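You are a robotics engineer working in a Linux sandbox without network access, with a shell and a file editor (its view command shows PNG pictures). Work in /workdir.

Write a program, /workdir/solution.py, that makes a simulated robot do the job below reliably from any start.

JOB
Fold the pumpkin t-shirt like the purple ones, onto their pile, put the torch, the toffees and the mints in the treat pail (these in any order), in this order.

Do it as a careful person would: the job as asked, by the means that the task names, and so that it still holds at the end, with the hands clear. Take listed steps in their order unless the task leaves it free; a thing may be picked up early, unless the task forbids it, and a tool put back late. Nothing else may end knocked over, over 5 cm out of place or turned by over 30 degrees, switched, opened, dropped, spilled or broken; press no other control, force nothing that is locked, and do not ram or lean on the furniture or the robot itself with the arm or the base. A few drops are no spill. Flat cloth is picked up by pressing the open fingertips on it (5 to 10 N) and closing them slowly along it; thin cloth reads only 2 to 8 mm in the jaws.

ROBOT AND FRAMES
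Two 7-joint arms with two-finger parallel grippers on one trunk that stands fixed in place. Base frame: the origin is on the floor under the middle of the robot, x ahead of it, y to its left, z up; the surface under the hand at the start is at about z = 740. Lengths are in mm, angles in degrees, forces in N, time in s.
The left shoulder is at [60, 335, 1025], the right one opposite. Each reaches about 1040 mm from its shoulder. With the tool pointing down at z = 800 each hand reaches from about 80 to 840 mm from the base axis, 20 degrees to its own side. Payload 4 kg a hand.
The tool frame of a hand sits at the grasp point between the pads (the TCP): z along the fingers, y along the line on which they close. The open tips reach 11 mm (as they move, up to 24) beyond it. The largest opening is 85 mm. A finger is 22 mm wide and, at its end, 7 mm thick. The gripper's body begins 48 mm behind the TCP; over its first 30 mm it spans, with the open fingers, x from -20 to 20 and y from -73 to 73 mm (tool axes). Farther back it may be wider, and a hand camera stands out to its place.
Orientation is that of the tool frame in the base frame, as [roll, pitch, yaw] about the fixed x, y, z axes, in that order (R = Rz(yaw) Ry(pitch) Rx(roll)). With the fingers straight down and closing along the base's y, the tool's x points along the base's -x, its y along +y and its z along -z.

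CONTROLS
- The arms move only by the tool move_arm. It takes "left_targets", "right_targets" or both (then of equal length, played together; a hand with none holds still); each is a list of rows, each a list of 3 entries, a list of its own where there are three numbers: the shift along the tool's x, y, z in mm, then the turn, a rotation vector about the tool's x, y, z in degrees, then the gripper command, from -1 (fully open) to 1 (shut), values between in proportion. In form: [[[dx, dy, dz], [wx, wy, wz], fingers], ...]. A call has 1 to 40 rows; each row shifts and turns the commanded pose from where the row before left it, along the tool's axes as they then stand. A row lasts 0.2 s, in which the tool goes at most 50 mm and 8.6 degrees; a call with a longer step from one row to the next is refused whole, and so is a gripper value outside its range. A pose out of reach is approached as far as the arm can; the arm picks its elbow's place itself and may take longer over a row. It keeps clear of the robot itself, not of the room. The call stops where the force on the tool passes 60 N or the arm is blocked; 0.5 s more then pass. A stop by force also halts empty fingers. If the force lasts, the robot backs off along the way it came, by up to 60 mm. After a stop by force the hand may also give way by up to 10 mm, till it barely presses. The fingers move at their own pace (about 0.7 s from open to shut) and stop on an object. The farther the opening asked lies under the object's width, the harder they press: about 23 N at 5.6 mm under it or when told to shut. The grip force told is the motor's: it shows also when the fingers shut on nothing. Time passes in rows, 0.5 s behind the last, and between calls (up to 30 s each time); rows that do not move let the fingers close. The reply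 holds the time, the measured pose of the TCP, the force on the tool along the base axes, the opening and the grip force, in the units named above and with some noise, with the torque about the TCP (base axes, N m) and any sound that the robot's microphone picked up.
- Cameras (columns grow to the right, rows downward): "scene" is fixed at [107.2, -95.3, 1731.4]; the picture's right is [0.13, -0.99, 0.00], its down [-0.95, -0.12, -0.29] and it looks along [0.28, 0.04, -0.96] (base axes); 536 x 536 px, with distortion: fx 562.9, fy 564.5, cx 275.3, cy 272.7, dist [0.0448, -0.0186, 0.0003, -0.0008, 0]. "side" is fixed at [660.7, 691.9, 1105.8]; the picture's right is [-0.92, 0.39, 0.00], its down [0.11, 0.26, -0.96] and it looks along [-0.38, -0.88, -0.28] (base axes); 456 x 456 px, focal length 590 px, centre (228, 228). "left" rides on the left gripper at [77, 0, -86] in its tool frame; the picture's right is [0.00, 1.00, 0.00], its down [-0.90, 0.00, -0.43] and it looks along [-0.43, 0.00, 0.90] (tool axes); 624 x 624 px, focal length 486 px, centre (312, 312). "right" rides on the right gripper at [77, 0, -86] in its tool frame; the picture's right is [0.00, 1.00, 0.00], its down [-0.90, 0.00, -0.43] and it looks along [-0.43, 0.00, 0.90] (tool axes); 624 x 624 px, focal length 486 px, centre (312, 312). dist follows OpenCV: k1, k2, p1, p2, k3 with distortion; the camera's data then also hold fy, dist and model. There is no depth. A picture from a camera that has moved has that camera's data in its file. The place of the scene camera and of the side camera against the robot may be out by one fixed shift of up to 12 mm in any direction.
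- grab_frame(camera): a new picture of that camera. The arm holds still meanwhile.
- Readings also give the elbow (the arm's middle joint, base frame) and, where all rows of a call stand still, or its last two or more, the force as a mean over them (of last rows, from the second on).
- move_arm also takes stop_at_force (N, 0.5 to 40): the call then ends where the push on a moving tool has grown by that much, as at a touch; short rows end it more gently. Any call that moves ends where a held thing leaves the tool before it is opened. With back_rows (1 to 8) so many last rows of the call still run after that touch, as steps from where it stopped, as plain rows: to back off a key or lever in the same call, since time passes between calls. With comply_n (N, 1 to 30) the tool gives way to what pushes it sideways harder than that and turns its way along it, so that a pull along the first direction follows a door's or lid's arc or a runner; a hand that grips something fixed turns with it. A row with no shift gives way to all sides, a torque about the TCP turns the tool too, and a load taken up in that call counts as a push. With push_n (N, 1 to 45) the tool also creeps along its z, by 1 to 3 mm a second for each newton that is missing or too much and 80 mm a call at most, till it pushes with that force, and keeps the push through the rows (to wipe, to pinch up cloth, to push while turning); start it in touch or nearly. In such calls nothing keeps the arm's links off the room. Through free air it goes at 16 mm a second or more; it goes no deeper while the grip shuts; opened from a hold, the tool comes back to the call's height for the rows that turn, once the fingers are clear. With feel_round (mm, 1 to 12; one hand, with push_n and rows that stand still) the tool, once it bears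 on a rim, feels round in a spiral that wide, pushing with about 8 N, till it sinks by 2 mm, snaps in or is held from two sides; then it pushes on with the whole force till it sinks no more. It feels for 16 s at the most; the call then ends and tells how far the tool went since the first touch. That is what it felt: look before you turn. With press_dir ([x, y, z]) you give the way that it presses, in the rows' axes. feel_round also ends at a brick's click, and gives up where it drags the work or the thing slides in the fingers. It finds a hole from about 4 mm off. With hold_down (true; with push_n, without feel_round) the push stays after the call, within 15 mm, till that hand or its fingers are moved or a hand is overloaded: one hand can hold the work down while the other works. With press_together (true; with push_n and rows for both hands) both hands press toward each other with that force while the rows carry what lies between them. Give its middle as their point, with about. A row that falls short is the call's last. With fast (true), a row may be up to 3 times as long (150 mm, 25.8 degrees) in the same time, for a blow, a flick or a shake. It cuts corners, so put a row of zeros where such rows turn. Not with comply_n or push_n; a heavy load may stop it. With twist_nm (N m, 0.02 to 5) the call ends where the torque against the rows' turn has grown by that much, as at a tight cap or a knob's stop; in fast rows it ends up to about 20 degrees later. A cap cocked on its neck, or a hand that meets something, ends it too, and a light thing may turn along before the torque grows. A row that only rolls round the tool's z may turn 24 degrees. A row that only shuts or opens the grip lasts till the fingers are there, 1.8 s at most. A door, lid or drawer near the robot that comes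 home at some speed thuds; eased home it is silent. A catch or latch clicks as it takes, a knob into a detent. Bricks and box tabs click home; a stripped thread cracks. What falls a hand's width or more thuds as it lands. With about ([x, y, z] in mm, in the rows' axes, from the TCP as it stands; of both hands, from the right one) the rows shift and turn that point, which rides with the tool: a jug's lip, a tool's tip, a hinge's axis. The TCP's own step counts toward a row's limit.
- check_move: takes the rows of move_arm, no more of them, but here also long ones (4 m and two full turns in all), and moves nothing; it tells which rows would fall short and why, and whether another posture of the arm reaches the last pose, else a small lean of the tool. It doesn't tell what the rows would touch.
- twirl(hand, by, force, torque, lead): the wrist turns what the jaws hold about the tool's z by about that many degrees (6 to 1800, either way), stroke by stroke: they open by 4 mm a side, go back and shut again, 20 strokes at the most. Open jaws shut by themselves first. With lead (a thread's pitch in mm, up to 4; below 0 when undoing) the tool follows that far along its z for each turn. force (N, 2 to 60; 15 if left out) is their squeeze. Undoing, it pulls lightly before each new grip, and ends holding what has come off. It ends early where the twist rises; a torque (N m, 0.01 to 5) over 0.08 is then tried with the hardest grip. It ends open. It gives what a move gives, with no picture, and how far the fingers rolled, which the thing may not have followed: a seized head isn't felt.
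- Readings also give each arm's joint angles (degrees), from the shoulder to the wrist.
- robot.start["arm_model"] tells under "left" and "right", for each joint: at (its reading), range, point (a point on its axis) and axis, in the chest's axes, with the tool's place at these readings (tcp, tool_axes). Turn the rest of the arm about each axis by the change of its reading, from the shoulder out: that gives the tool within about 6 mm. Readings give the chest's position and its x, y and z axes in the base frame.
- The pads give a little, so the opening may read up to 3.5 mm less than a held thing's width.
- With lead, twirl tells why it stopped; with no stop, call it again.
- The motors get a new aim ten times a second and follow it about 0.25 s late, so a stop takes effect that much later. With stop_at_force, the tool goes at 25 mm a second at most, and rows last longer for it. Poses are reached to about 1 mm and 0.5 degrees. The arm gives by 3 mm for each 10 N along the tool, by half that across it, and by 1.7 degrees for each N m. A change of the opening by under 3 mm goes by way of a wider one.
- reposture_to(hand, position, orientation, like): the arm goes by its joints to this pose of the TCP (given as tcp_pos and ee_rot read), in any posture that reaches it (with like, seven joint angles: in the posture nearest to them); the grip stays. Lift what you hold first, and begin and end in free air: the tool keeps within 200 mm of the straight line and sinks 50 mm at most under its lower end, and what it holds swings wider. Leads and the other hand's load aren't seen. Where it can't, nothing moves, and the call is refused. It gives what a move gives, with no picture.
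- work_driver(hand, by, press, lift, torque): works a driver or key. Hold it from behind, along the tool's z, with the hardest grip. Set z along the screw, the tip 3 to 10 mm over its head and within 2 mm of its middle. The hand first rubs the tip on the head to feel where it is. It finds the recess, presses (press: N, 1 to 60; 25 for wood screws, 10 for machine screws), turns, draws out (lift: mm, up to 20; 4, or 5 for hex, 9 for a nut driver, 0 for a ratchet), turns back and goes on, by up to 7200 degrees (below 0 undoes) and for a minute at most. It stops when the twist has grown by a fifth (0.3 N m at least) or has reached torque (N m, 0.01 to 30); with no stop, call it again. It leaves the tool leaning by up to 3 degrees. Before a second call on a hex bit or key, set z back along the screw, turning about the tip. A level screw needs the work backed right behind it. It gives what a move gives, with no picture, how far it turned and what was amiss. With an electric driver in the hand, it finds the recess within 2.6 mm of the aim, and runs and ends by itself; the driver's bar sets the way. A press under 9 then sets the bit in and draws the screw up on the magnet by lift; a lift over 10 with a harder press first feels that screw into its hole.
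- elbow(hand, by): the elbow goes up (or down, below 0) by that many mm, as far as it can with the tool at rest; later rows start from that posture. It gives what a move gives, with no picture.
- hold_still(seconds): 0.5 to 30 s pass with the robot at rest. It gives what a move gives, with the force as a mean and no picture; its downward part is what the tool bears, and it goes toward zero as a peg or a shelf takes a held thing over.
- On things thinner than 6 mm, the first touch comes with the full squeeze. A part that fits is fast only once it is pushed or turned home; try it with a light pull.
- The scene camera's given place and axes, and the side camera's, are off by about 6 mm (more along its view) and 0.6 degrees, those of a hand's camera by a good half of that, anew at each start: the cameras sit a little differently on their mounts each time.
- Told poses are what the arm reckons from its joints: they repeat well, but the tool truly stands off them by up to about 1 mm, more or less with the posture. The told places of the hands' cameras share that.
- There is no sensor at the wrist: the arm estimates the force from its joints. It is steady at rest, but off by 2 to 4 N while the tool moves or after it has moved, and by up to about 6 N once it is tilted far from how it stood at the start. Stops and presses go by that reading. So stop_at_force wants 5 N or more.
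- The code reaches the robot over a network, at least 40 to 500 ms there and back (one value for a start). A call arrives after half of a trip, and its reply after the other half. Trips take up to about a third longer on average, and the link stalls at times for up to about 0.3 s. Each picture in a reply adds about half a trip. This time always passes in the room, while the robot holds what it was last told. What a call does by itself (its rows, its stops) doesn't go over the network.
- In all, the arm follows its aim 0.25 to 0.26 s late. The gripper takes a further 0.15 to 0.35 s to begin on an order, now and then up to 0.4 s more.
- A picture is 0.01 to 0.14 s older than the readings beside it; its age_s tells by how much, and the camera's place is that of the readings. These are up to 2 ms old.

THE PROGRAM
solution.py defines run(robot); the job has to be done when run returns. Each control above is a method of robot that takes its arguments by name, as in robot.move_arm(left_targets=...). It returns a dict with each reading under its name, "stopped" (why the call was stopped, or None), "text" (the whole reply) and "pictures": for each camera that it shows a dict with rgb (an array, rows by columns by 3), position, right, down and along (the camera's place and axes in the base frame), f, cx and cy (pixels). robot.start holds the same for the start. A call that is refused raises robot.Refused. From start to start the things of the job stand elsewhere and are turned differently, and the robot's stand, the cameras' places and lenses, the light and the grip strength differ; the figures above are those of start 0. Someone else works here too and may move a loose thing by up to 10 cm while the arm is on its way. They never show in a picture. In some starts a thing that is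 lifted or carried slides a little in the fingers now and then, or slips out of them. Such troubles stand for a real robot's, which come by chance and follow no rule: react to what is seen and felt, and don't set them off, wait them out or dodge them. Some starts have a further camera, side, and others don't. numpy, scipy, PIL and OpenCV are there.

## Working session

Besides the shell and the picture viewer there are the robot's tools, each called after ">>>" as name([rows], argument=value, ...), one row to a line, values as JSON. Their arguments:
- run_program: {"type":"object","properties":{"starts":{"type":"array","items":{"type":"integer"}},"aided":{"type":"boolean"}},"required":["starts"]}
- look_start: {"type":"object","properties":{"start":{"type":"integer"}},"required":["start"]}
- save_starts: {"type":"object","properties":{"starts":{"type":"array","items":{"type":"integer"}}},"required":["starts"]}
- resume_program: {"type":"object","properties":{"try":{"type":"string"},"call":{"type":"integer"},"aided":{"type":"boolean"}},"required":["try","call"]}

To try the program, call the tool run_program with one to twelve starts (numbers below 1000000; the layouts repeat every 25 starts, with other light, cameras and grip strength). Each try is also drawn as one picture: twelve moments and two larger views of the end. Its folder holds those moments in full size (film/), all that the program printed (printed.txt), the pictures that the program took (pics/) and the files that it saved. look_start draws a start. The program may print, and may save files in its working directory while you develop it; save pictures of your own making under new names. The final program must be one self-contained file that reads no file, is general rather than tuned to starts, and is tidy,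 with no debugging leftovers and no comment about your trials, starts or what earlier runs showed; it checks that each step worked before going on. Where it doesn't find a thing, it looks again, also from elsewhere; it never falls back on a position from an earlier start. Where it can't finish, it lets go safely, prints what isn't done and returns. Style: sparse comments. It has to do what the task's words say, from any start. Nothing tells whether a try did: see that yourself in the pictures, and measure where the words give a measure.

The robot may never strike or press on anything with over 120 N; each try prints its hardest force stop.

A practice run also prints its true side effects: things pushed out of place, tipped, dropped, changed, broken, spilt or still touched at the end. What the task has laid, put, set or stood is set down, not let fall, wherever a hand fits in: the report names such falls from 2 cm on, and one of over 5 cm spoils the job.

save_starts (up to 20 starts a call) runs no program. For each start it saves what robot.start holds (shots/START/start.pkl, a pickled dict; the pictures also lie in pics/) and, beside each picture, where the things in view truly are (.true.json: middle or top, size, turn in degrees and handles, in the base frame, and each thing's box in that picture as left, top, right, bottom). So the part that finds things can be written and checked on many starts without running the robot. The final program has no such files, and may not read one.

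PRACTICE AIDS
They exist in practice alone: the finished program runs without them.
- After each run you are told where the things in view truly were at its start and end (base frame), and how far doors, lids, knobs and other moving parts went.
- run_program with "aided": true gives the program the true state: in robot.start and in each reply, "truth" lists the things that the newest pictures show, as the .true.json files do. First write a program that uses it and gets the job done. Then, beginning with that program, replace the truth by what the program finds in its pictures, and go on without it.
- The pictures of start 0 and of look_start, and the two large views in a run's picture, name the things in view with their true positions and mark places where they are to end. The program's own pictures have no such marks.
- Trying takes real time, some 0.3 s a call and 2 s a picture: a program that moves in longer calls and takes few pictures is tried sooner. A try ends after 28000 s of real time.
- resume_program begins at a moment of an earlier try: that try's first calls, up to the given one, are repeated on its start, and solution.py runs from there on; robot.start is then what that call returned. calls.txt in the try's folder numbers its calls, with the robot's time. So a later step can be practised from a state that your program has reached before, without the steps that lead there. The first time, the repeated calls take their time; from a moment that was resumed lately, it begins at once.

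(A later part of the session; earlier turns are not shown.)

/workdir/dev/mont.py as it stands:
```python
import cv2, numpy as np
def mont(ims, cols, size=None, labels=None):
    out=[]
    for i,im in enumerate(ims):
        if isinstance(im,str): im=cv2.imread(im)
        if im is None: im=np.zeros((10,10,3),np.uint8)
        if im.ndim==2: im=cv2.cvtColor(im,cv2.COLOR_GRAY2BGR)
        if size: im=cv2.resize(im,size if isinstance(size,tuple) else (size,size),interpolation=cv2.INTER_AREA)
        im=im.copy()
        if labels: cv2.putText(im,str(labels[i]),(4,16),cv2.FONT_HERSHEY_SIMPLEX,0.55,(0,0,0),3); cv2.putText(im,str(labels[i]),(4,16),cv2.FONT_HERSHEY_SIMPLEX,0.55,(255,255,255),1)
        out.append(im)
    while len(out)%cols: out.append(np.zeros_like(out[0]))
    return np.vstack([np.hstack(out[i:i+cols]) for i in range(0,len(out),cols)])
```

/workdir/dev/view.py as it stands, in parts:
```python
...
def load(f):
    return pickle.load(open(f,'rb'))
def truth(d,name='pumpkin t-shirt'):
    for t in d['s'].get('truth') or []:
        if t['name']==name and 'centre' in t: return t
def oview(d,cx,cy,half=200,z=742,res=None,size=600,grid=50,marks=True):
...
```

>>> run_program(starts=[520,545,570,595,620,645,670,695,720,745,770,795], aided=true)

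```text
start 520: the program ran to its end; ended at 179 s after 53 calls; force stops 0; side effects: none; picture: runs/013_start520/film.png
truly, at the start (base frame, mm): pumpkin t-shirt middle [486.0, -110.0, 775.0], its own corners (two of the hem, then the upper outer ends) [[442.0, -121.0, 743.0], [483.0, -123.0, 741.0], [541.0, -176.0, 741.0], [454.0, -11.0, 741.0]], the middle of its top edge [537.0, -89.0, 746.0], 20% lying open; torch middle [511.0, 321.0, 782.0], turned 6.0 degrees; treat pail top [701.0, 324.0, 744.0], turned -126.0 degrees; toffees middle [376.0, 207.0, 755.0], turned -98.0 degrees; mints middle [481.0, 400.0, 752.0], turned 78.0 degrees; treat pail middle [701.0, 324.0, 790.0], turned -126.0 degrees
truly, at the end (base frame, mm): pumpkin t-shirt middle [569.0, -404.0, 787.0], its own corners (two of the hem, then the upper outer ends) [[692.0, -447.0, 750.0], [716.0, -289.0, 742.0], [627.0, -427.0, 741.0], [559.0, -418.0, 818.0]], the middle of its top edge [503.0, -481.0, 786.0], 33% lying open; torch middle [511.0, 321.0, 782.0], turned 6.0 degrees; treat pail top [701.0, 324.0, 744.0], turned -126.0 degrees; toffees middle [376.0, 207.0, 755.0], turned -98.0 degrees; mints middle [481.0, 400.0, 752.0], turned 78.0 degrees; folded t-shirt middle [505.0, -435.0, 771.0], turned -89.0 degrees; folded t-shirt middle [515.0, -431.0, 750.0], turned -91.0 degrees; treat pail middle [701.0, 324.0, 790.0], turned -126.0 degrees

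start 545: the program crashed; ended at 74 s after 21 calls; force stops 0; side effects: none; picture: runs/013_start545/film.png
truly, at the start (base frame, mm): pumpkin t-shirt middle [486.0, -110.0, 775.0], its own corners (two of the hem, then the upper outer ends) [[442.0, -121.0, 743.0], [483.0, -122.0, 741.0], [541.0, -176.0, 741.0], [454.0, -11.0, 741.0]], the middle of its top edge [538.0, -89.0, 746.0], 20% lying open; torch middle [511.0, 321.0, 782.0], turned 6.0 degrees; treat pail top [700.0, 324.0, 744.0], turned -126.0 degrees; toffees middle [376.0, 207.0, 755.0], turned -98.0 degrees; mints middle [481.0, 400.0, 752.0], turned 78.0 degrees; treat pail middle [700.0, 324.0, 790.0], turned -126.0 degrees
truly, at the end (base frame, mm): pumpkin t-shirt middle [553.0, 47.0, 753.0], its own corners (two of the hem, then the upper outer ends) [[609.0, 56.0, 744.0], [706.0, 56.0, 742.0], [671.0, -44.0, 749.0], [392.0, 134.0, 741.0]], the middle of its top edge [467.0, 54.0, 768.0], 40% lying open; torch middle [511.0, 321.0, 782.0], turned 6.0 degrees; treat pail top [700.0, 324.0, 744.0], turned -126.0 degrees; toffees middle [376.0, 207.0, 755.0], turned -98.0 degrees; mints middle [481.0, 400.0, 752.0], turned 78.0 degrees; treat pail middle [700.0, 324.0, 790.0], turned -126.0 degrees
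Traceback (most recent call last):
  File "solution.py", line 519, in run
    fold_side(b, f, o, -1, arc=[0.6, 0.4][V % 2])
    ~~~~~~~~~^^^^^^^^^^^^^^^^^^^^^^^^^^^^^^^^^^^^
  File "solution.py", line 433, in fold_side
    at = {h: pinch_pose(h, vec(frame.world(p - vec(0, side * inset)), 742.0), out) for h, p in spots.items()}
             ~~~~~~~~~~^^^^^^^^^^^^^^^^^^^^^^^^^^^^^^^^^^^^^^^^^^^^^^^^^^^^^^^^^^^
  File "solution.py", line 105, in pinch_pose
    return within_reach(hand, pose(point, yaw, unit(yaw) * tilt), yaw)
  File "solution.py", line 99, in within_reach
    raise Failed(f"the {hand} hand cannot reach {np.round(p.tip)}")
<run_path>.Failed: the right hand cannot reach [741.  47. 742.]

start 570: the program ran to its end; ended at 141 s after 47 calls; force stops 0; side effects: none; picture: runs/013_start570/film.png
truly, at the start (base frame, mm): pumpkin t-shirt middle [486.0, -110.0, 775.0], its own corners (two of the hem, then the upper outer ends) [[442.0, -121.0, 743.0], [483.0, -123.0, 741.0], [541.0, -176.0, 741.0], [454.0, -11.0, 741.0]], the middle of its top edge [537.0, -89.0, 746.0], 20% lying open; torch middle [511.0, 321.0, 782.0], turned 6.0 degrees; treat pail top [701.0, 324.0, 744.0], turned -126.0 degrees; toffees middle [376.0, 207.0, 755.0], turned -98.0 degrees; mints middle [481.0, 400.0, 752.0], turned 78.0 degrees; treat pail middle [701.0, 324.0, 790.0], turned -126.0 degrees
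truly, at the end (base frame, mm): pumpkin t-shirt middle [641.0, -90.0, 753.0], its own corners (two of the hem, then the upper outer ends) [[701.0, -19.0, 751.0], [724.0, -222.0, 742.0], [722.0, -258.0, 745.0], [684.0, -85.0, 751.0]], the middle of its top edge [716.0, -22.0, 772.0], 36% lying open; torch middle [511.0, 321.0, 782.0], turned 6.0 degrees; treat pail top [701.0, 324.0, 744.0], turned -126.0 degrees; toffees middle [376.0, 207.0, 755.0], turned -98.0 degrees; mints middle [481.0, 400.0, 752.0], turned 78.0 degrees; folded t-shirt middle [505.0, -435.0, 771.0], turned -89.0 degrees; folded t-shirt middle [515.0, -431.0, 750.0], turned -91.0 degrees; treat pail middle [701.0, 324.0, 790.0], turned -126.0 degrees

start 595: the program ran to its end; ended at 177 s after 53 calls; force stops 0; side effects: none; picture: runs/013_start595/film.png
truly, at the start (base frame, mm): pumpkin t-shirt middle [486.0, -110.0, 775.0], its own corners (two of the hem, then the upper outer ends) [[442.0, -121.0, 743.0], [483.0, -123.0, 741.0], [541.0, -176.0, 741.0], [454.0, -11.0, 741.0]], the middle of its top edge [537.0, -89.0, 746.0], 20% lying open; torch middle [511.0, 321.0, 782.0], turned 6.0 degrees; treat pail top [701.0, 324.0, 744.0], turned -126.0 degrees; toffees middle [376.0, 207.0, 755.0], turned -98.0 degrees; mints middle [481.0, 400.0, 752.0], turned 78.0 degrees; treat pail middle [701.0, 324.0, 790.0], turned -126.0 degrees
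truly, at the end (base frame, mm): pumpkin t-shirt middle [567.0, -425.0, 795.0], its own corners (two of the hem, then the upper outer ends) [[626.0, -425.0, 742.0], [574.0, -479.0, 783.0], [610.0, -527.0, 756.0], [570.0, -317.0, 741.0]], the middle of its top edge [656.0, -435.0, 755.0], 27% lying open; torch middle [511.0, 321.0, 782.0], turned 6.0 degrees; treat pail top [701.0, 324.0, 744.0], turned -126.0 degrees; toffees middle [376.0, 207.0, 755.0], turned -98.0 degrees; mints middle [481.0, 400.0, 752.0], turned 78.0 degrees; folded t-shirt middle [505.0, -435.0, 771.0], turned -89.0 degrees; folded t-shirt middle [515.0, -431.0, 750.0], turned -91.0 degrees; treat pail middle [701.0, 324.0, 790.0], turned -126.0 degrees

start 620: the program crashed; ended at 143 s after 47 calls; force stops 0; side effects: none; picture: runs/013_start620/film.png
truly, at the start (base frame, mm): pumpkin t-shirt middle [486.0, -110.0, 775.0], its own corners (two of the hem, then the upper outer ends) [[442.0, -121.0, 743.0], [483.0, -123.0, 741.0], [541.0, -176.0, 741.0], [454.0, -11.0, 741.0]], the middle of its top edge [537.0, -89.0, 746.0], 20% lying open; torch middle [511.0, 321.0, 782.0], turned 6.0 degrees; treat pail top [701.0, 324.0, 744.0], turned -126.0 degrees; toffees middle [376.0, 207.0, 755.0], turned -98.0 degrees; mints middle [481.0, 400.0, 752.0], turned 78.0 degrees
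truly, at the end (base frame, mm): pumpkin t-shirt middle [604.0, 145.0, 754.0], its own corners (two of the hem, then the upper outer ends) [[765.0, 161.0, 751.0], [652.0, 49.0, 741.0], [741.0, 122.0, 752.0], [437.0, 241.0, 744.0]], the middle of its top edge [503.0, 194.0, 773.0], 35% lying open; torch middle [515.0, 337.0, 782.0], turned 18.0 degrees; treat pail top [701.0, 324.0, 744.0], turned -126.0 degrees; toffees middle [376.0, 207.0, 755.0], turned -98.0 degrees; mints middle [481.0, 400.0, 752.0], turned 78.0 degrees; folded t-shirt middle [505.0, -435.0, 771.0], turned -89.0 degrees; folded t-shirt middle [515.0, -431.0, 750.0], turned -91.0 degrees; treat pail middle [701.0, 324.0, 790.0], turned -126.0 degrees
Traceback (most recent call last):
  File "solution.py", line 526, in run
    overview(b, 516, -432, 450)
    ~~~~~~~~^^^^^^^^^^^^^^^^^^^
  File "solution.py", line 331, in overview
    return on_level(pic, contour(shirt_mask(pic)), z)
                         ~~~~~~~^^^^^^^^^^^^^^^^^
  File "solution.py", line 255, in contour
    found, _ = cv2.findContours(mask.astype(np.uint8), cv2.RETR_EXTERNAL, cv2.CHAIN_APPROX_NONE)
                                ^^^^^^^^^^^
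AttributeError: 'NoneType' object has no attribute 'astype'

start 645: the program crashed; ended at 91 s after 27 calls; force stops 0; side effects: none; picture: runs/013_start645/film.png
truly, at the start (base frame, mm): pumpkin t-shirt middle [486.0, -110.0, 775.0], its own corners (two of the hem, then the upper outer ends) [[442.0, -121.0, 743.0], [483.0, -122.0, 741.0], [541.0, -176.0, 741.0], [454.0, -11.0, 741.0]], the middle of its top edge [538.0, -89.0, 746.0], 20% lying open; torch middle [511.0, 321.0, 782.0], turned 6.0 degrees; treat pail top [700.0, 324.0, 744.0], turned -126.0 degrees; toffees middle [376.0, 207.0, 755.0], turned -98.0 degrees; mints middle [481.0, 400.0, 752.0], turned 78.0 degrees; treat pail middle [700.0, 324.0, 790.0], turned -126.0 degrees
truly, at the end (base frame, mm): pumpkin t-shirt middle [569.0, -48.0, 746.0], its own corners (two of the hem, then the upper outer ends) [[761.0, 106.0, 742.0], [753.0, -199.0, 742.0], [502.0, -263.0, 746.0], [520.0, 88.0, 767.0]], the middle of its top edge [522.0, -14.0, 756.0], 73% lying open; torch middle [511.0, 321.0, 782.0], turned 6.0 degrees; treat pail top [700.0, 324.0, 744.0], turned -126.0 degrees; toffees middle [376.0, 207.0, 755.0], turned -98.0 degrees; mints middle [481.0, 400.0, 752.0], turned 78.0 degrees; treat pail middle [700.0, 324.0, 790.0], turned -126.0 degrees
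Traceback (most recent call last):
  File "solution.py", line 521, in run
    fold_side(b, f, o, 1, arc=[0.6, 0.4][V % 2])
    ~~~~~~~~~^^^^^^^^^^^^^^^^^^^^^^^^^^^^^^^^^^^
  File "solution.py", line 433, in fold_side
    at = {h: pinch_pose(h, vec(frame.world(p - vec(0, side * inset)), 742.0), out) for h, p in spots.items()}
             ~~~~~~~~~~^^^^^^^^^^^^^^^^^^^^^^^^^^^^^^^^^^^^^^^^^^^^^^^^^^^^^^^^^^^
  File "solution.py", line 105, in pinch_pose
    return within_reach(hand, pose(point, yaw, unit(yaw) * tilt), yaw)
  File "solution.py", line 99, in within_reach
    raise Failed(f"the {hand} hand cannot reach {np.round(p.tip)}")
<run_path>.Failed: the left hand cannot reach [777. 106. 742.]

start 670: the program ran to its end; ended at 158 s after 53 calls; force stops 0; side effects: none; picture: runs/013_start670/film.png
truly, at the start (base frame, mm): pumpkin t-shirt middle [486.0, -110.0, 775.0], its own corners (two of the hem, then the upper outer ends) [[442.0, -121.0, 743.0], [483.0, -122.0, 741.0], [541.0, -176.0, 741.0], [454.0, -11.0, 741.0]], the middle of its top edge [538.0, -89.0, 746.0], 20% lying open; torch middle [511.0, 321.0, 782.0], turned 6.0 degrees; treat pail top [700.0, 324.0, 744.0], turned -126.0 degrees; toffees middle [376.0, 207.0, 755.0], turned -98.0 degrees; mints middle [481.0, 400.0, 752.0], turned 78.0 degrees; treat pail middle [700.0, 324.0, 790.0], turned -126.0 degrees
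truly, at the end (base frame, mm): pumpkin t-shirt middle [457.0, -106.0, 749.0], its own corners (two of the hem, then the upper outer ends) [[639.0, -31.0, 769.0], [671.0, -218.0, 752.0], [372.0, -236.0, 750.0], [371.0, -91.0, 774.0]], the middle of its top edge [277.0, -86.0, 742.0], 68% lying open; torch middle [511.0, 321.0, 782.0], turned 6.0 degrees; treat pail top [700.0, 324.0, 744.0], turned -126.0 degrees; toffees middle [376.0, 207.0, 755.0], turned -98.0 degrees; mints middle [481.0, 400.0, 752.0], turned 78.0 degrees; folded t-shirt middle [505.0, -434.0, 771.0], turned -89.0 degrees; folded t-shirt middle [515.0, -430.0, 750.0], turned -91.0 degrees; treat pail middle [700.0, 324.0, 790.0], turned -126.0 degrees

start 695: the program ran to its end; ended at 136 s after 47 calls; force stops 0; side effects: none; picture: runs/013_start695/film.png
truly, at the start (base frame, mm): pumpkin t-shirt middle [486.0, -110.0, 775.0], its own corners (two of the hem, then the upper outer ends) [[442.0, -121.0, 743.0], [483.0, -122.0, 741.0], [541.0, -176.0, 741.0], [454.0, -11.0, 741.0]], the middle of its top edge [538.0, -89.0, 746.0], 20% lying open; torch middle [511.0, 321.0, 782.0], turned 6.0 degrees; treat pail top [700.0, 324.0, 744.0], turned -126.0 degrees; toffees middle [376.0, 207.0, 755.0], turned -98.0 degrees; mints middle [481.0, 400.0, 752.0], turned 78.0 degrees
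truly, at the end (base frame, mm): pumpkin t-shirt middle [545.0, -431.0, 797.0], its own corners (two of the hem, then the upper outer ends) [[656.0, -375.0, 764.0], [618.0, -508.0, 779.0], [581.0, -466.0, 787.0], [613.0, -363.0, 760.0]], the middle of its top edge [638.0, -439.0, 782.0], 28% lying open; torch middle [511.0, 321.0, 782.0], turned 6.0 degrees; treat pail top [700.0, 324.0, 744.0], turned -126.0 degrees; toffees middle [376.0, 207.0, 755.0], turned -98.0 degrees; mints middle [481.0, 400.0, 752.0], turned 78.0 degrees; folded t-shirt middle [505.0, -434.0, 771.0], turned -89.0 degrees; folded t-shirt middle [515.0, -430.0, 750.0], turned -91.0 degrees; treat pail middle [700.0, 324.0, 790.0], turned -126.0 degrees

start 720: the program ran to its end; ended at 148 s after 47 calls; force stops 0; side effects: none; picture: runs/013_start720/film.png
truly, at the start (base frame, mm): pumpkin t-shirt middle [486.0, -110.0, 775.0], its own corners (two of the hem, then the upper outer ends) [[442.0, -121.0, 743.0], [483.0, -123.0, 741.0], [541.0, -176.0, 741.0], [454.0, -11.0, 741.0]], the middle of its top edge [537.0, -89.0, 746.0], 20% lying open; torch middle [511.0, 321.0, 782.0], turned 6.0 degrees; treat pail top [701.0, 324.0, 744.0], turned -126.0 degrees; toffees middle [376.0, 207.0, 755.0], turned -98.0 degrees; mints middle [481.0, 400.0, 752.0], turned 78.0 degrees; treat pail middle [701.0, 324.0, 790.0], turned -126.0 degrees
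truly, at the end (base frame, mm): pumpkin t-shirt middle [560.0, -429.0, 801.0], its own corners (two of the hem, then the upper outer ends) [[640.0, -410.0, 742.0], [635.0, -489.0, 774.0], [574.0, -520.0, 786.0], [594.0, -326.0, 741.0]], the middle of its top edge [605.0, -511.0, 819.0], 25% lying open; torch middle [511.0, 321.0, 782.0], turned 6.0 degrees; treat pail top [701.0, 324.0, 744.0], turned -126.0 degrees; toffees middle [376.0, 207.0, 755.0], turned -98.0 degrees; mints middle [481.0, 400.0, 752.0], turned 78.0 degrees; folded t-shirt middle [505.0, -435.0, 771.0], turned -89.0 degrees; folded t-shirt middle [515.0, -431.0, 750.0], turned -91.0 degrees; treat pail middle [701.0, 324.0, 790.0], turned -126.0 degrees

start 745: the program ran to its end; ended at 149 s after 53 calls; force stops 2, the hardest at 64 N; side effects: none; picture: runs/013_start745/film.png
truly, at the start (base frame, mm): pumpkin t-shirt middle [486.0, -110.0, 775.0], its own corners (two of the hem, then the upper outer ends) [[442.0, -121.0, 743.0], [483.0, -123.0, 741.0], [541.0, -176.0, 741.0], [454.0, -11.0, 741.0]], the middle of its top edge [537.0, -89.0, 746.0], 20% lying open; torch middle [511.0, 321.0, 782.0], turned 6.0 degrees; treat pail top [701.0, 324.0, 744.0], turned -126.0 degrees; toffees middle [376.0, 207.0, 755.0], turned -98.0 degrees; mints middle [481.0, 400.0, 752.0], turned 78.0 degrees
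truly, at the end (base frame, mm): pumpkin t-shirt middle [488.0, -72.0, 744.0], its own corners (two of the hem, then the upper outer ends) [[695.0, 99.0, 749.0], [713.0, -215.0, 745.0], [420.0, -272.0, 748.0], [386.0, 150.0, 747.0]], the middle of its top edge [299.0, -85.0, 742.0], 95% lying open; torch middle [511.0, 321.0, 782.0], turned 6.0 degrees; treat pail top [701.0, 324.0, 744.0], turned -126.0 degrees; toffees middle [376.0, 207.0, 755.0], turned -98.0 degrees; mints middle [481.0, 400.0, 752.0], turned 78.0 degrees; folded t-shirt middle [505.0, -435.0, 771.0], turned -89.0 degrees; folded t-shirt middle [515.0, -431.0, 750.0], turned -91.0 degrees; treat pail middle [701.0, 324.0, 790.0], turned -126.0 degrees

start 770: the program ran to its end; ended at 137 s after 47 calls; force stops 0; side effects: none; picture: runs/013_start770/film.png
truly, at the start (base frame, mm): pumpkin t-shirt middle [486.0, -110.0, 775.0], its own corners (two of the hem, then the upper outer ends) [[442.0, -121.0, 743.0], [483.0, -123.0, 741.0], [541.0, -176.0, 741.0], [454.0, -11.0, 741.0]], the middle of its top edge [537.0, -89.0, 746.0], 20% lying open; torch middle [511.0, 321.0, 782.0], turned 6.0 degrees; treat pail top [701.0, 324.0, 744.0], turned -126.0 degrees; toffees middle [376.0, 207.0, 755.0], turned -98.0 degrees; mints middle [481.0, 400.0, 752.0], turned 78.0 degrees; treat pail middle [701.0, 324.0, 790.0], turned -126.0 degrees
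truly, at the end (base frame, mm): pumpkin t-shirt middle [561.0, -255.0, 760.0], its own corners (two of the hem, then the upper outer ends) [[647.0, -128.0, 757.0], [710.0, -306.0, 742.0], [524.0, -437.0, 796.0], [545.0, -118.0, 758.0]], the middle of its top edge [661.0, -280.0, 746.0], 43% lying open; torch middle [511.0, 321.0, 782.0], turned 6.0 degrees; treat pail top [701.0, 324.0, 744.0], turned -126.0 degrees; toffees middle [376.0, 207.0, 755.0], turned -98.0 degrees; mints middle [481.0, 400.0, 752.0], turned 78.0 degrees; folded t-shirt middle [505.0, -435.0, 771.0], turned -89.0 degrees; folded t-shirt middle [515.0, -431.0, 750.0], turned -91.0 degrees; treat pail middle [701.0, 324.0, 790.0], turned -126.0 degrees

start 795: the program ran to its end; ended at 151 s after 47 calls; force stops 0; side effects: none; picture: runs/013_start795/film.png
truly, at the start (base frame, mm): pumpkin t-shirt middle [486.0, -110.0, 775.0], its own corners (two of the hem, then the upper outer ends) [[442.0, -121.0, 743.0], [483.0, -123.0, 741.0], [541.0, -176.0, 741.0], [454.0, -11.0, 741.0]], the middle of its top edge [537.0, -89.0, 746.0], 20% lying open; torch middle [511.0, 321.0, 782.0], turned 6.0 degrees; treat pail top [701.0, 324.0, 744.0], turned -126.0 degrees; toffees middle [376.0, 207.0, 755.0], turned -98.0 degrees; mints middle [481.0, 400.0, 752.0], turned 78.0 degrees; treat pail middle [701.0, 324.0, 790.0], turned -126.0 degrees
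truly, at the end (base frame, mm): pumpkin t-shirt middle [493.0, -123.0, 746.0], its own corners (two of the hem, then the upper outer ends) [[710.0, -37.0, 768.0], [713.0, -250.0, 747.0], [401.0, -192.0, 761.0], [388.0, -126.0, 763.0]], the middle of its top edge [297.0, -101.0, 742.0], 68% lying open; torch middle [511.0, 321.0, 782.0], turned 6.0 degrees; treat pail top [701.0, 324.0, 744.0], turned -126.0 degrees; toffees middle [376.0, 207.0, 755.0], turned -98.0 degrees; mints middle [481.0, 400.0, 752.0], turned 78.0 degrees; folded t-shirt middle [505.0, -435.0, 771.0], turned -89.0 degrees; folded t-shirt middle [515.0, -431.0, 750.0], turned -91.0 degrees; treat pail middle [701.0, 324.0, 790.0], turned -126.0 degrees
```

```bash
cd /workdir; cat > dev/rows.py <<'E'
import sys; sys.path.insert(0,'/workdir/dev')
from view import *
run=sys.argv[1]; size=int(sys.argv[2]); cols=int(sys.argv[3]); starts=eval(sys.argv[4]) if len(sys.argv)>4 else None; first=int(sys.argv[5]) if len(sys.argv)>5 else 0
ims=[];lab=[]
for r in sorted(glob.glob(f'/workdir/runs/{run}*'),key=lambda r:int(r.split('start')[-1])):
    if starts and int(r.split('start')[-1]) not in starts: continue
    fs=sorted(glob.glob(r+'/v*pkl'))[first:][:cols]
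    for f in fs+[None]*(cols-len(fs)):
        if f is None: ims.append(np.zeros((9,9,3),np.uint8)); lab.append(''); continue
        d=load(f); t=truth(d); lab.append(r.split('start')[-1]+' '+os.path.basename(f)[1:3]+(f" z{t['top_z']-740:.0f}" if t else ''))
        if ('right' in f or 'left' in f) and t:
            c=np.array(t['corners']).mean(0)
            ims.append(oview(d,c[0],c[1],260,size=size,grid=0,marks=False,z=742 if t['centre'][2]<775 else 795))
        else: ims.append(d['pic']['rgb'][...,::-1])
cv2.imwrite('/workdir/viz/m.png',mont(ims,cols,size,lab))
E
python3 dev/rows.py 013 210 9 "(520,545,570,595,620,645)"; cp viz/m.png viz/m1.png; python3 dev/rows.py 013 210 9 "(670,695,720,745,770,795)"; grep -h -o "stopped.*\|hand out of reach.*" runs/013*/log.txt | cut -c1-150 | sort | uniq -c | sort -rn | head -30
```

```text
      3 hand out of reach, approached as far as the arm can: row 2 (row 2: joint 1, 6 at its end (1 is at the shoulder); short by 18.0 mm and 0.0 degrees)
      3 hand out of reach, approached as far as the arm can: row 11 (row 11: the arm would meet the other arm; short by 36.0 mm and 5.0 degrees)
      2 stopped in row 10 (right hand): the held thing left the tool; the commanded pose is now the measured one
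      2 hand out of reach, approached as far as the arm can: row 2 (row 2: the arm would meet the other arm; short by 22.0 mm and 0.0 degrees)
      2 hand out of reach, approached as far as the arm can: row 2 (row 2: the arm would meet the other arm; short by 19.0 mm and 0.0 degrees)
      2 hand out of reach, approached as far as the arm can: row 12 (row 12: joint 1, 7 at its end (1 is at the shoulder); short by 17.0 mm and 1.0 degrees)
      2 hand out of reach, approached as far as the arm can: row 1 (row 1: the arm would meet the other arm; short by 37.0 mm and 4.0 degrees)
      1 stopped in row 9 (right hand): the arm was blocked (hand on the other arm); the commanded pose is now the measured one
      1 stopped in row 7 (right hand): the arm was blocked (hand on the other arm); the commanded pose is now the measured one
      1 stopped in row 5 (right hand): the force on the tool passed its limit at 64 N (the readings are from after the stop) (hand on the other arm); the comm
      1 stopped in row 5 (left hand): the held thing left the tool; the commanded pose is now the measured one
      1 stopped in row 5 (left hand): the arm was blocked (hand on the other arm); the commanded pose is now the measured one
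      1 stopped in row 3 (right hand): the force on the tool passed its limit at 64 N (the readings are from after the stop) (hand on the other arm); the comm
      1 stopped in row 3 (left hand): the held thing left the tool; the commanded pose is now the measured one
      1 stopped in row 3 (left hand): the arm was blocked (hand on the other arm); the commanded pose is now the measured one
      1 hand out of reach, approached as far as the arm can: row 9 (row 9: the arm would meet the other arm; short by 22.0 mm and 2.0 degrees)
      1 hand out of reach, approached as far as the arm can: row 8 (row 8: the arm would meet the other arm; short by 7.0 mm and 4.0 degrees) right hand out o
      1 hand out of reach, approached as far as the arm can: row 6 (row 6: the arm would meet the other arm; short by 31.0 mm and 7.0 degrees) right hand out 
      1 hand out of reach, approached as far as the arm can: row 6 (row 6: the arm would meet the other arm; short by 21.0 mm and 3.0 degrees)
      1 hand out of reach, approached as far as the arm can: row 5 (row 5: the arm would meet the other arm; short by 9.0 mm and 2.0 degrees) right hand out o
      1 hand out of reach, approached as far as the arm can: row 5 (row 5: the arm would meet the other arm; short by 6.0 mm and 1.0 degrees)
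      1 hand out of reach, approached as far as the arm can: row 5 (row 5: the arm would meet the other arm; short by 30.0 mm and 4.0 degrees)
      1 hand out of reach, approached as far as the arm can: row 5 (row 5: the arm would meet the other arm; short by 21.0 mm and 3.0 degrees)
      1 hand out of reach, approached as far as the arm can: row 5 (row 5: the arm would meet the other arm; short by 11.0 mm and 2.0 degrees)
      1 hand out of reach, approached as far as the arm can: row 5 (row 5: the arm would meet the other arm; short by 10.0 mm and 1.0 degrees) right hand out 
      1 hand out of reach, approached as far as the arm can: row 5 (row 5: joint 1, 6 at its end (1 is at the shoulder); short by 6.0 mm and 0.0 degrees)
      1 hand out of reach, approached as far as the arm can: row 5 (row 5: joint 1, 6 at its end (1 is at the shoulder); short by 24.0 mm and 1.0 degrees)
      1 hand out of reach, approached as far as the arm can: row 5 (row 5: joint 1, 6 at its end (1 is at the shoulder); short by 22.0 mm and 1.0 degrees)
      1 hand out of reach, approached as far as the arm can: row 4 (row 4: the arm would meet the other arm; short by 7.0 mm and 1.0 degrees)
      1 hand out of reach, approached as far as the arm can: row 4 (row 4: the arm would meet the other arm; short by 30.0 mm and 4.0 degrees)
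```

View /workdir/viz/m1.png

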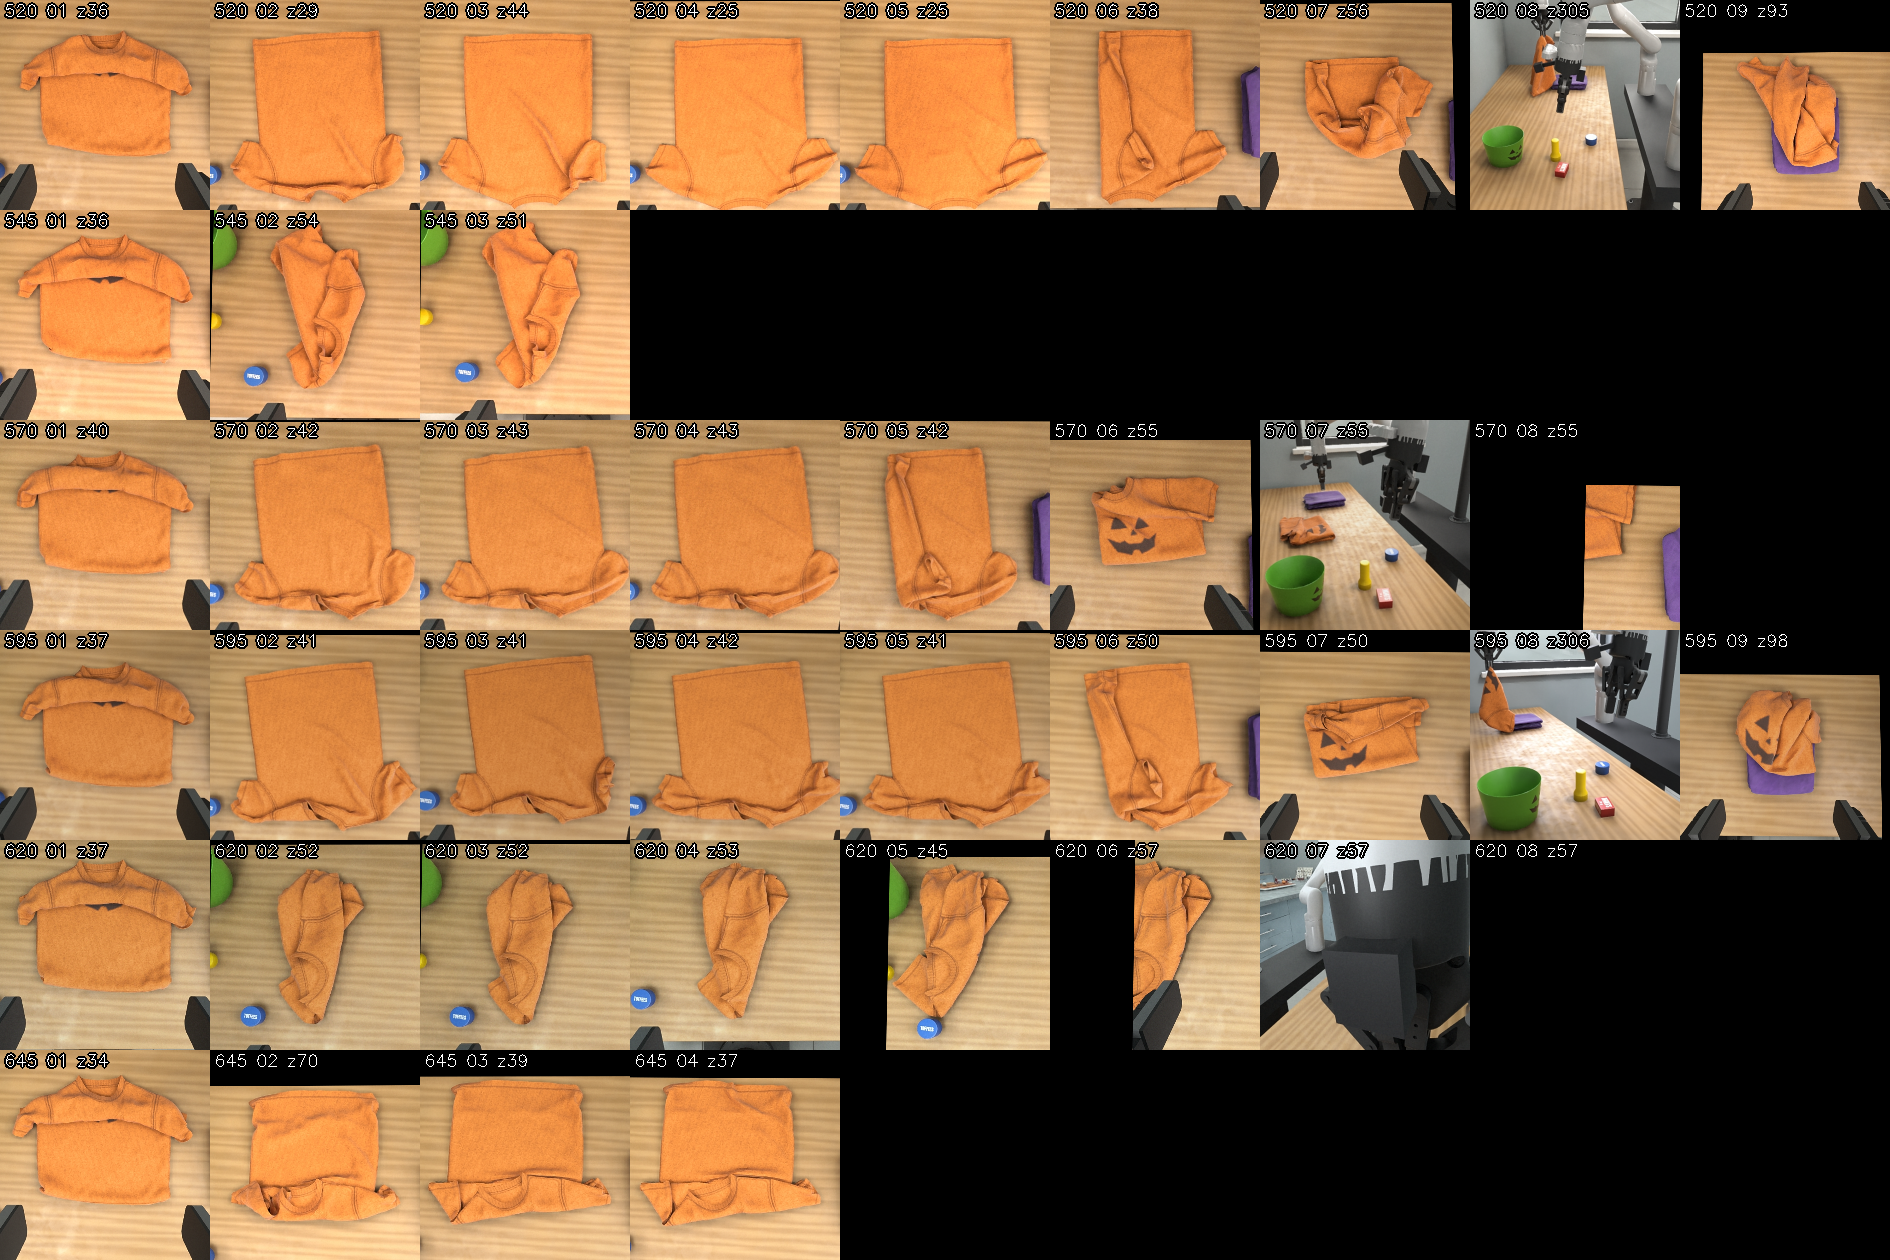

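View /workdir/viz/m.png

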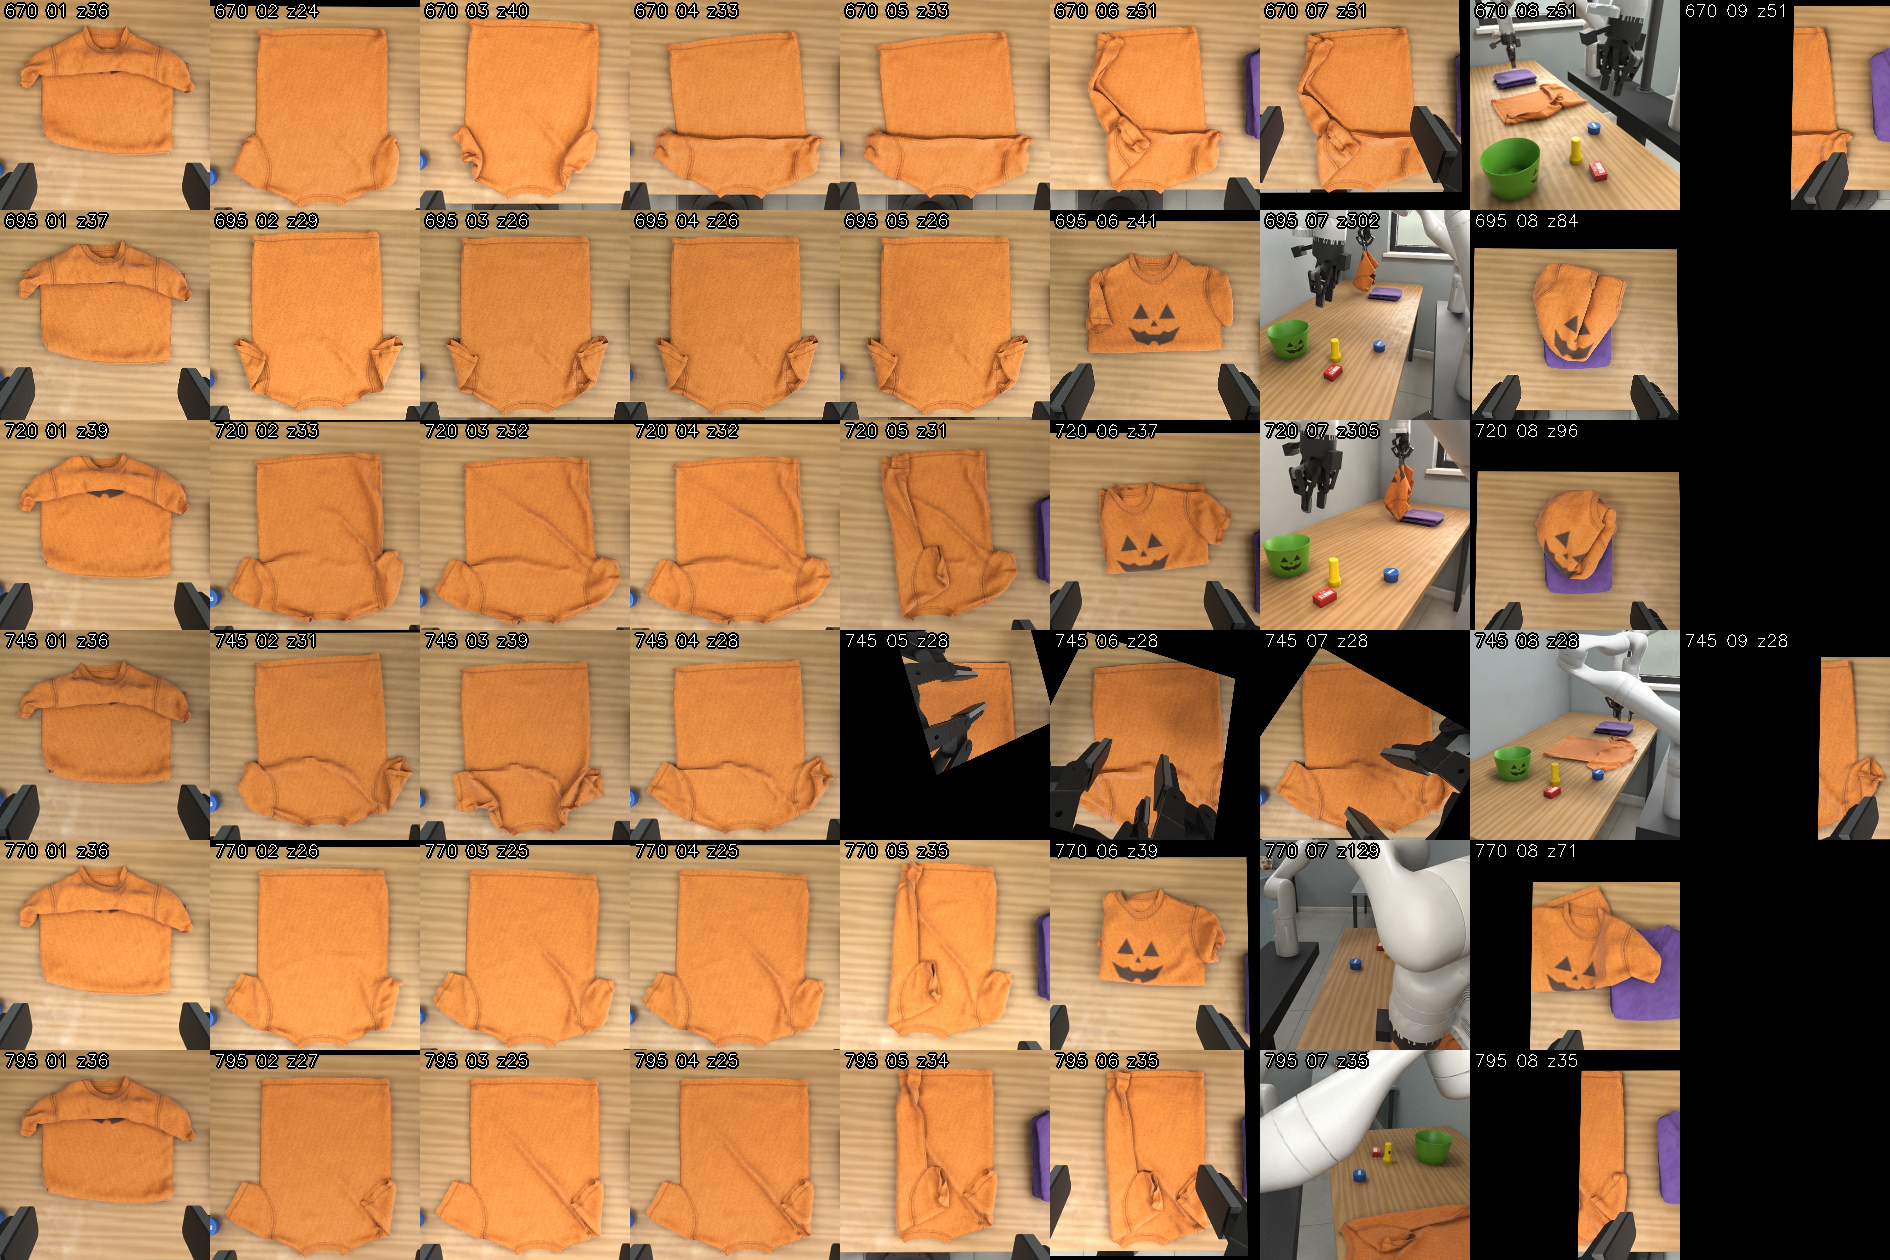

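```bash
cd /workdir; for s in 545 620 645; do echo == $s; sed -n '9,15p' runs/013_start$s/log.txt | sed 's/ j\[[^]]*\]//g' | cut -c1-330; done; echo; grep -A4 "^fold -1" runs/013_start770/log.txt | cut -c1-420; grep -A4 "^half" runs/013_start795/log.txt | cut -c1-420; tail -5 runs/012_start470/calls.txt
```

```text
== 545
[35.3 217s]  l:[677, 59, 873] y-75 l[7, -24] F[-0.3, -2.1, 1.2] g35.7 r:[688, -193, 873] y75 l[6, 24] F[0.8, 0.9, -0.8] g35.7
[38.5 270s]  l:[678, 57, 748] y-75 l[7, -24] F[-0.1, -2.1, 9.2] g2.1 r:[689, -191, 747] y75 l[7, 24] F[-0.1, 2.3, 5.3] g0.7
[41.4 339s]  l:[772, 57, 1134] y-80 l[37, -21] F[0.3, -1.5, 1.5] g2.1 r:[772, -197, 1135] y79 l[37, 20] F[-2.5, 2.1, 0.6] g0.0 stopped in row 10 (right hand): the held thing left the tool; the commanded pose is now the measured one
[46.0 402s]  l:[350, 53, 752] y-80 l[-1, -20] F[-0.1, -1.9, 1.8] g1.8 r:[354, -200, 749] y80 l[0, 20] F[1.6, 2.1, -2.2] g0.0
[48.1 432s]  l:[350, 54, 831] y-80 l[-1, -20] F[0.0, -1.3, 0.0] g29.7 r:[355, -200, 829] y80 l[0, 20] F[1.3, 1.4, -2.2] g30.1
[51.7 444s]  l:[479, 421, 1000] y0 l[10, 0] F[-0.9, -1.3, -1.2] g39.5 r:[404, -71, 1227] y-0 l[24, 0] F[-0.3, -0.9, -0.6] g85.0
   truth [[609, 56, 744], [708, 58, 741], [682, -22, 755], [415, 116, 741], [467, 56, 768]] 0.39 794.0
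== 620
[36.8 237s]  l:[688, 58, 872] y-75 l[7, -24] F[0.1, 2.9, -0.8] g35.4 r:[691, -192, 872] y75 l[7, 24] F[-0.2, -2.9, -3.0] g35.7
[40.1 283s]  l:[689, 56, 746] y-75 l[7, -24] F[0.5, -0.4, 5.0] g1.7 r:[691, -191, 746] y75 l[7, 24] F[-4.1, -3.5, 5.9] g0.0
[42.9 343s]  l:[780, 54, 1160] y-80 l[40, -20] F[0.3, 0.1, -1.1] g1.7 r:[779, -198, 1161] y80 l[40, 20] F[0.4, -2.7, 0.5] g0.0
[46.2 390s]  l:[355, 55, 752] y-80 l[0, -20] F[1.6, 0.4, 1.2] g1.7 r:[354, -199, 752] y80 l[0, 20] F[0.6, -2.4, -1.0] g0.0
[48.3 419s]  l:[355, 54, 831] y-80 l[0, -20] F[1.5, 1.2, -1.1] g30.3 r:[355, -199, 832] y80 l[0, 20] F[-1.3, -2.8, -1.4] g29.9
[51.9 427s]  l:[480, 420, 999] y-0 l[10, 0] F[1.7, -0.1, 0.3] g40.5 r:[402, -72, 1228] y0 l[24, 0] F[0.1, -2.1, -2.1] g85.3
   truth [[727, 69, 745], [607, -26, 741], [710, 52, 750], [433, 147, 743], [468, 96, 768]] 0.33 792.0
== 645
[37.5 219s]  l:[687, 61, 872] y-75 l[6, -24] F[-2.1, 1.1, 1.0] g34.8 r:[689, -189, 872] y75 l[6, 24] F[-0.1, -0.1, -2.0] g34.8
[40.6 265s]  l:[688, 60, 747] y-75 l[7, -25] F[-3.7, 0.2, 8.2] g2.0 r:[690, -188, 746] y75 l[7, 24] F[-1.3, -0.6, 7.2] g1.5
[43.4 344s]  l:[780, 55, 1159] y-80 l[40, -20] F[-2.6, 0.6, 1.7] g1.5 r:[780, -199, 1160] y80 l[40, 20] F[0.7, 1.3, -0.2] g1.1
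[46.1 411s]  l:[515, 54, 888] y-80 l[14, -20] F[-0.5, 1.4, -0.1] g1.5 r:[516, -199, 888] y80 l[14, 20] F[0.3, 0.0, -1.2] g0.0 stopped in row 10 (right hand): the held thing left the tool; the commanded pose is now the measured one
[48.4 436s]  l:[516, 55, 969] y-80 l[14, -20] F[-1.6, 0.0, 0.7] g29.7 r:[516, -198, 968] y80 l[14, 20] F[-0.2, 0.1, -2.6] g29.9
[51.9 441s]  l:[480, 420, 1000] y0 l[10, 0] F[0.0, -0.2, 1.1] g39.6 r:[402, -71, 1228] y0 l[24, 0] F[-0.8, 1.4, 0.4] g85.1
   truth [[750, 101, 742], [751, -203, 742], [520, -249, 746], [553, 77, 761], [533, -23, 768]] 0.67 810.0

fold -1 {'right': array([ 406.46725978, -156.85027079]), 'left': array([  80.03131476, -191.20031181])}
[70.0 549s]  l:[409, -42, 912] y-62 l[3, 0] F[0.0, -0.1, -0.4] g33.5 j[21,40,-49,84,34,69,-12] r:[624, -190, 966] y-67 l[6, 0] F[0.8, 0.6, 1.2] g44.8 j[-140,-45,-120,67,-40,81,-54] left hand out of reach, approached as far as the arm can: row 11 (row 11: the arm would meet the other arm; short by 36.0 mm and 5.0 degrees)
[74.2 556s]  l:[383, -221, 821] y-87 l[0, 0] F[-0.8, -1.4, -0.8] g30.5 j[43,62,-47,55,42,77,6] r:[679, -218, 856] y-83 l[2, 0] F[1.6, -1.4, 2.1] g30.0 j[-163,-51,-159,60,-17,70,-82] right hand out of reach, approached as far as the arm can: row 5 (row 5: the arm would meet the other arm; short by 30.0 mm and 4.0 degrees)
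[78.5 564s]  l:[377, -239, 775] y-92 l[0, -9] F[1.1, 1.0, -0.4] g0.0 j[32,91,-104,67,98,94,-7] r:[704, -218, 767] y-92 l[0, -9] F[2.2, 0.3, 0.5] g0.0 j[-158,-65,-153,49,-16,71,-95] left hand out of reach, approached as far as the arm can: row 5 (row 5: the arm would meet the other arm; short by 9.0 mm and 2.0 degrees) right hand out of reach, approached as far as the arm can: row 5 (row 5: the arm would meet the othe
[80.3 566s]  l:[377, -237, 778] y-92 l[0, -9] F[1.7, 0.2, 0.5] g28.0 j[32,90,-105,67,97,94,-7] r:[704, -214, 792] y-92 l[0, -9] F[2.2, -1.0, 2.8] g28.0 j[-156,-64,-146,47,-22,75,-93] left hand out of reach, approached as far as the arm can: row 2 (row 2: the arm would meet the other arm; short by 22.0 mm and 0.0 degrees)
half {'left': array([14.78930472, 68.32252949]), 'right': array([  44.31902981, -131.50025455])}
spans [np.float64(85.20839368021674), np.float64(-146.8207264562329)] [np.float64(72.63426234157443), np.float64(-160.16424209249465)] 435.93776593531993
[116.1 928s]  l:[309, -33, 875] y-98 l[-4, -27] F[2.4, -0.3, -2.2] g36.4 j[-12,58,-88,119,64,47,-6] r:[342, -232, 874] y102 l[-5, 27] F[0.0, -0.6, 1.4] g34.9 j[-155,-25,-130,125,-45,67,156]
[118.5 950s]  l:[311, -34, 748] y-99 l[-4, -27] F[4.9, 0.0, 9.7] g0.0 j[-5,67,-69,125,94,34,-24] r:[346, -231, 748] y102 l[-5, 26] F[2.2, 1.5, 11.6] g3.2 j[-175,-40,-156,131,-62,46,175]
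[119.8 967s]  l:[316, -34, 790] y-98 l[-4, -27] F[0.5, -0.3, 1.1] g0.0 j[-7,63,-75,122,80,37,-13] r:[350, -232, 783] y102 l[-5, 27] F[-1.8, -0.1, 1.1] g3.2 j[-168,-37,-145,129,-58,54,171] stopped in row 3 (left hand): the held thing left the tool; the commanded pose is now the measured one
32 98.8 s move_arm
33 103.2 s move_arm
34 105.2 s move_arm
35 109.3 s move_arm
36 109.3 s grab_frame
```

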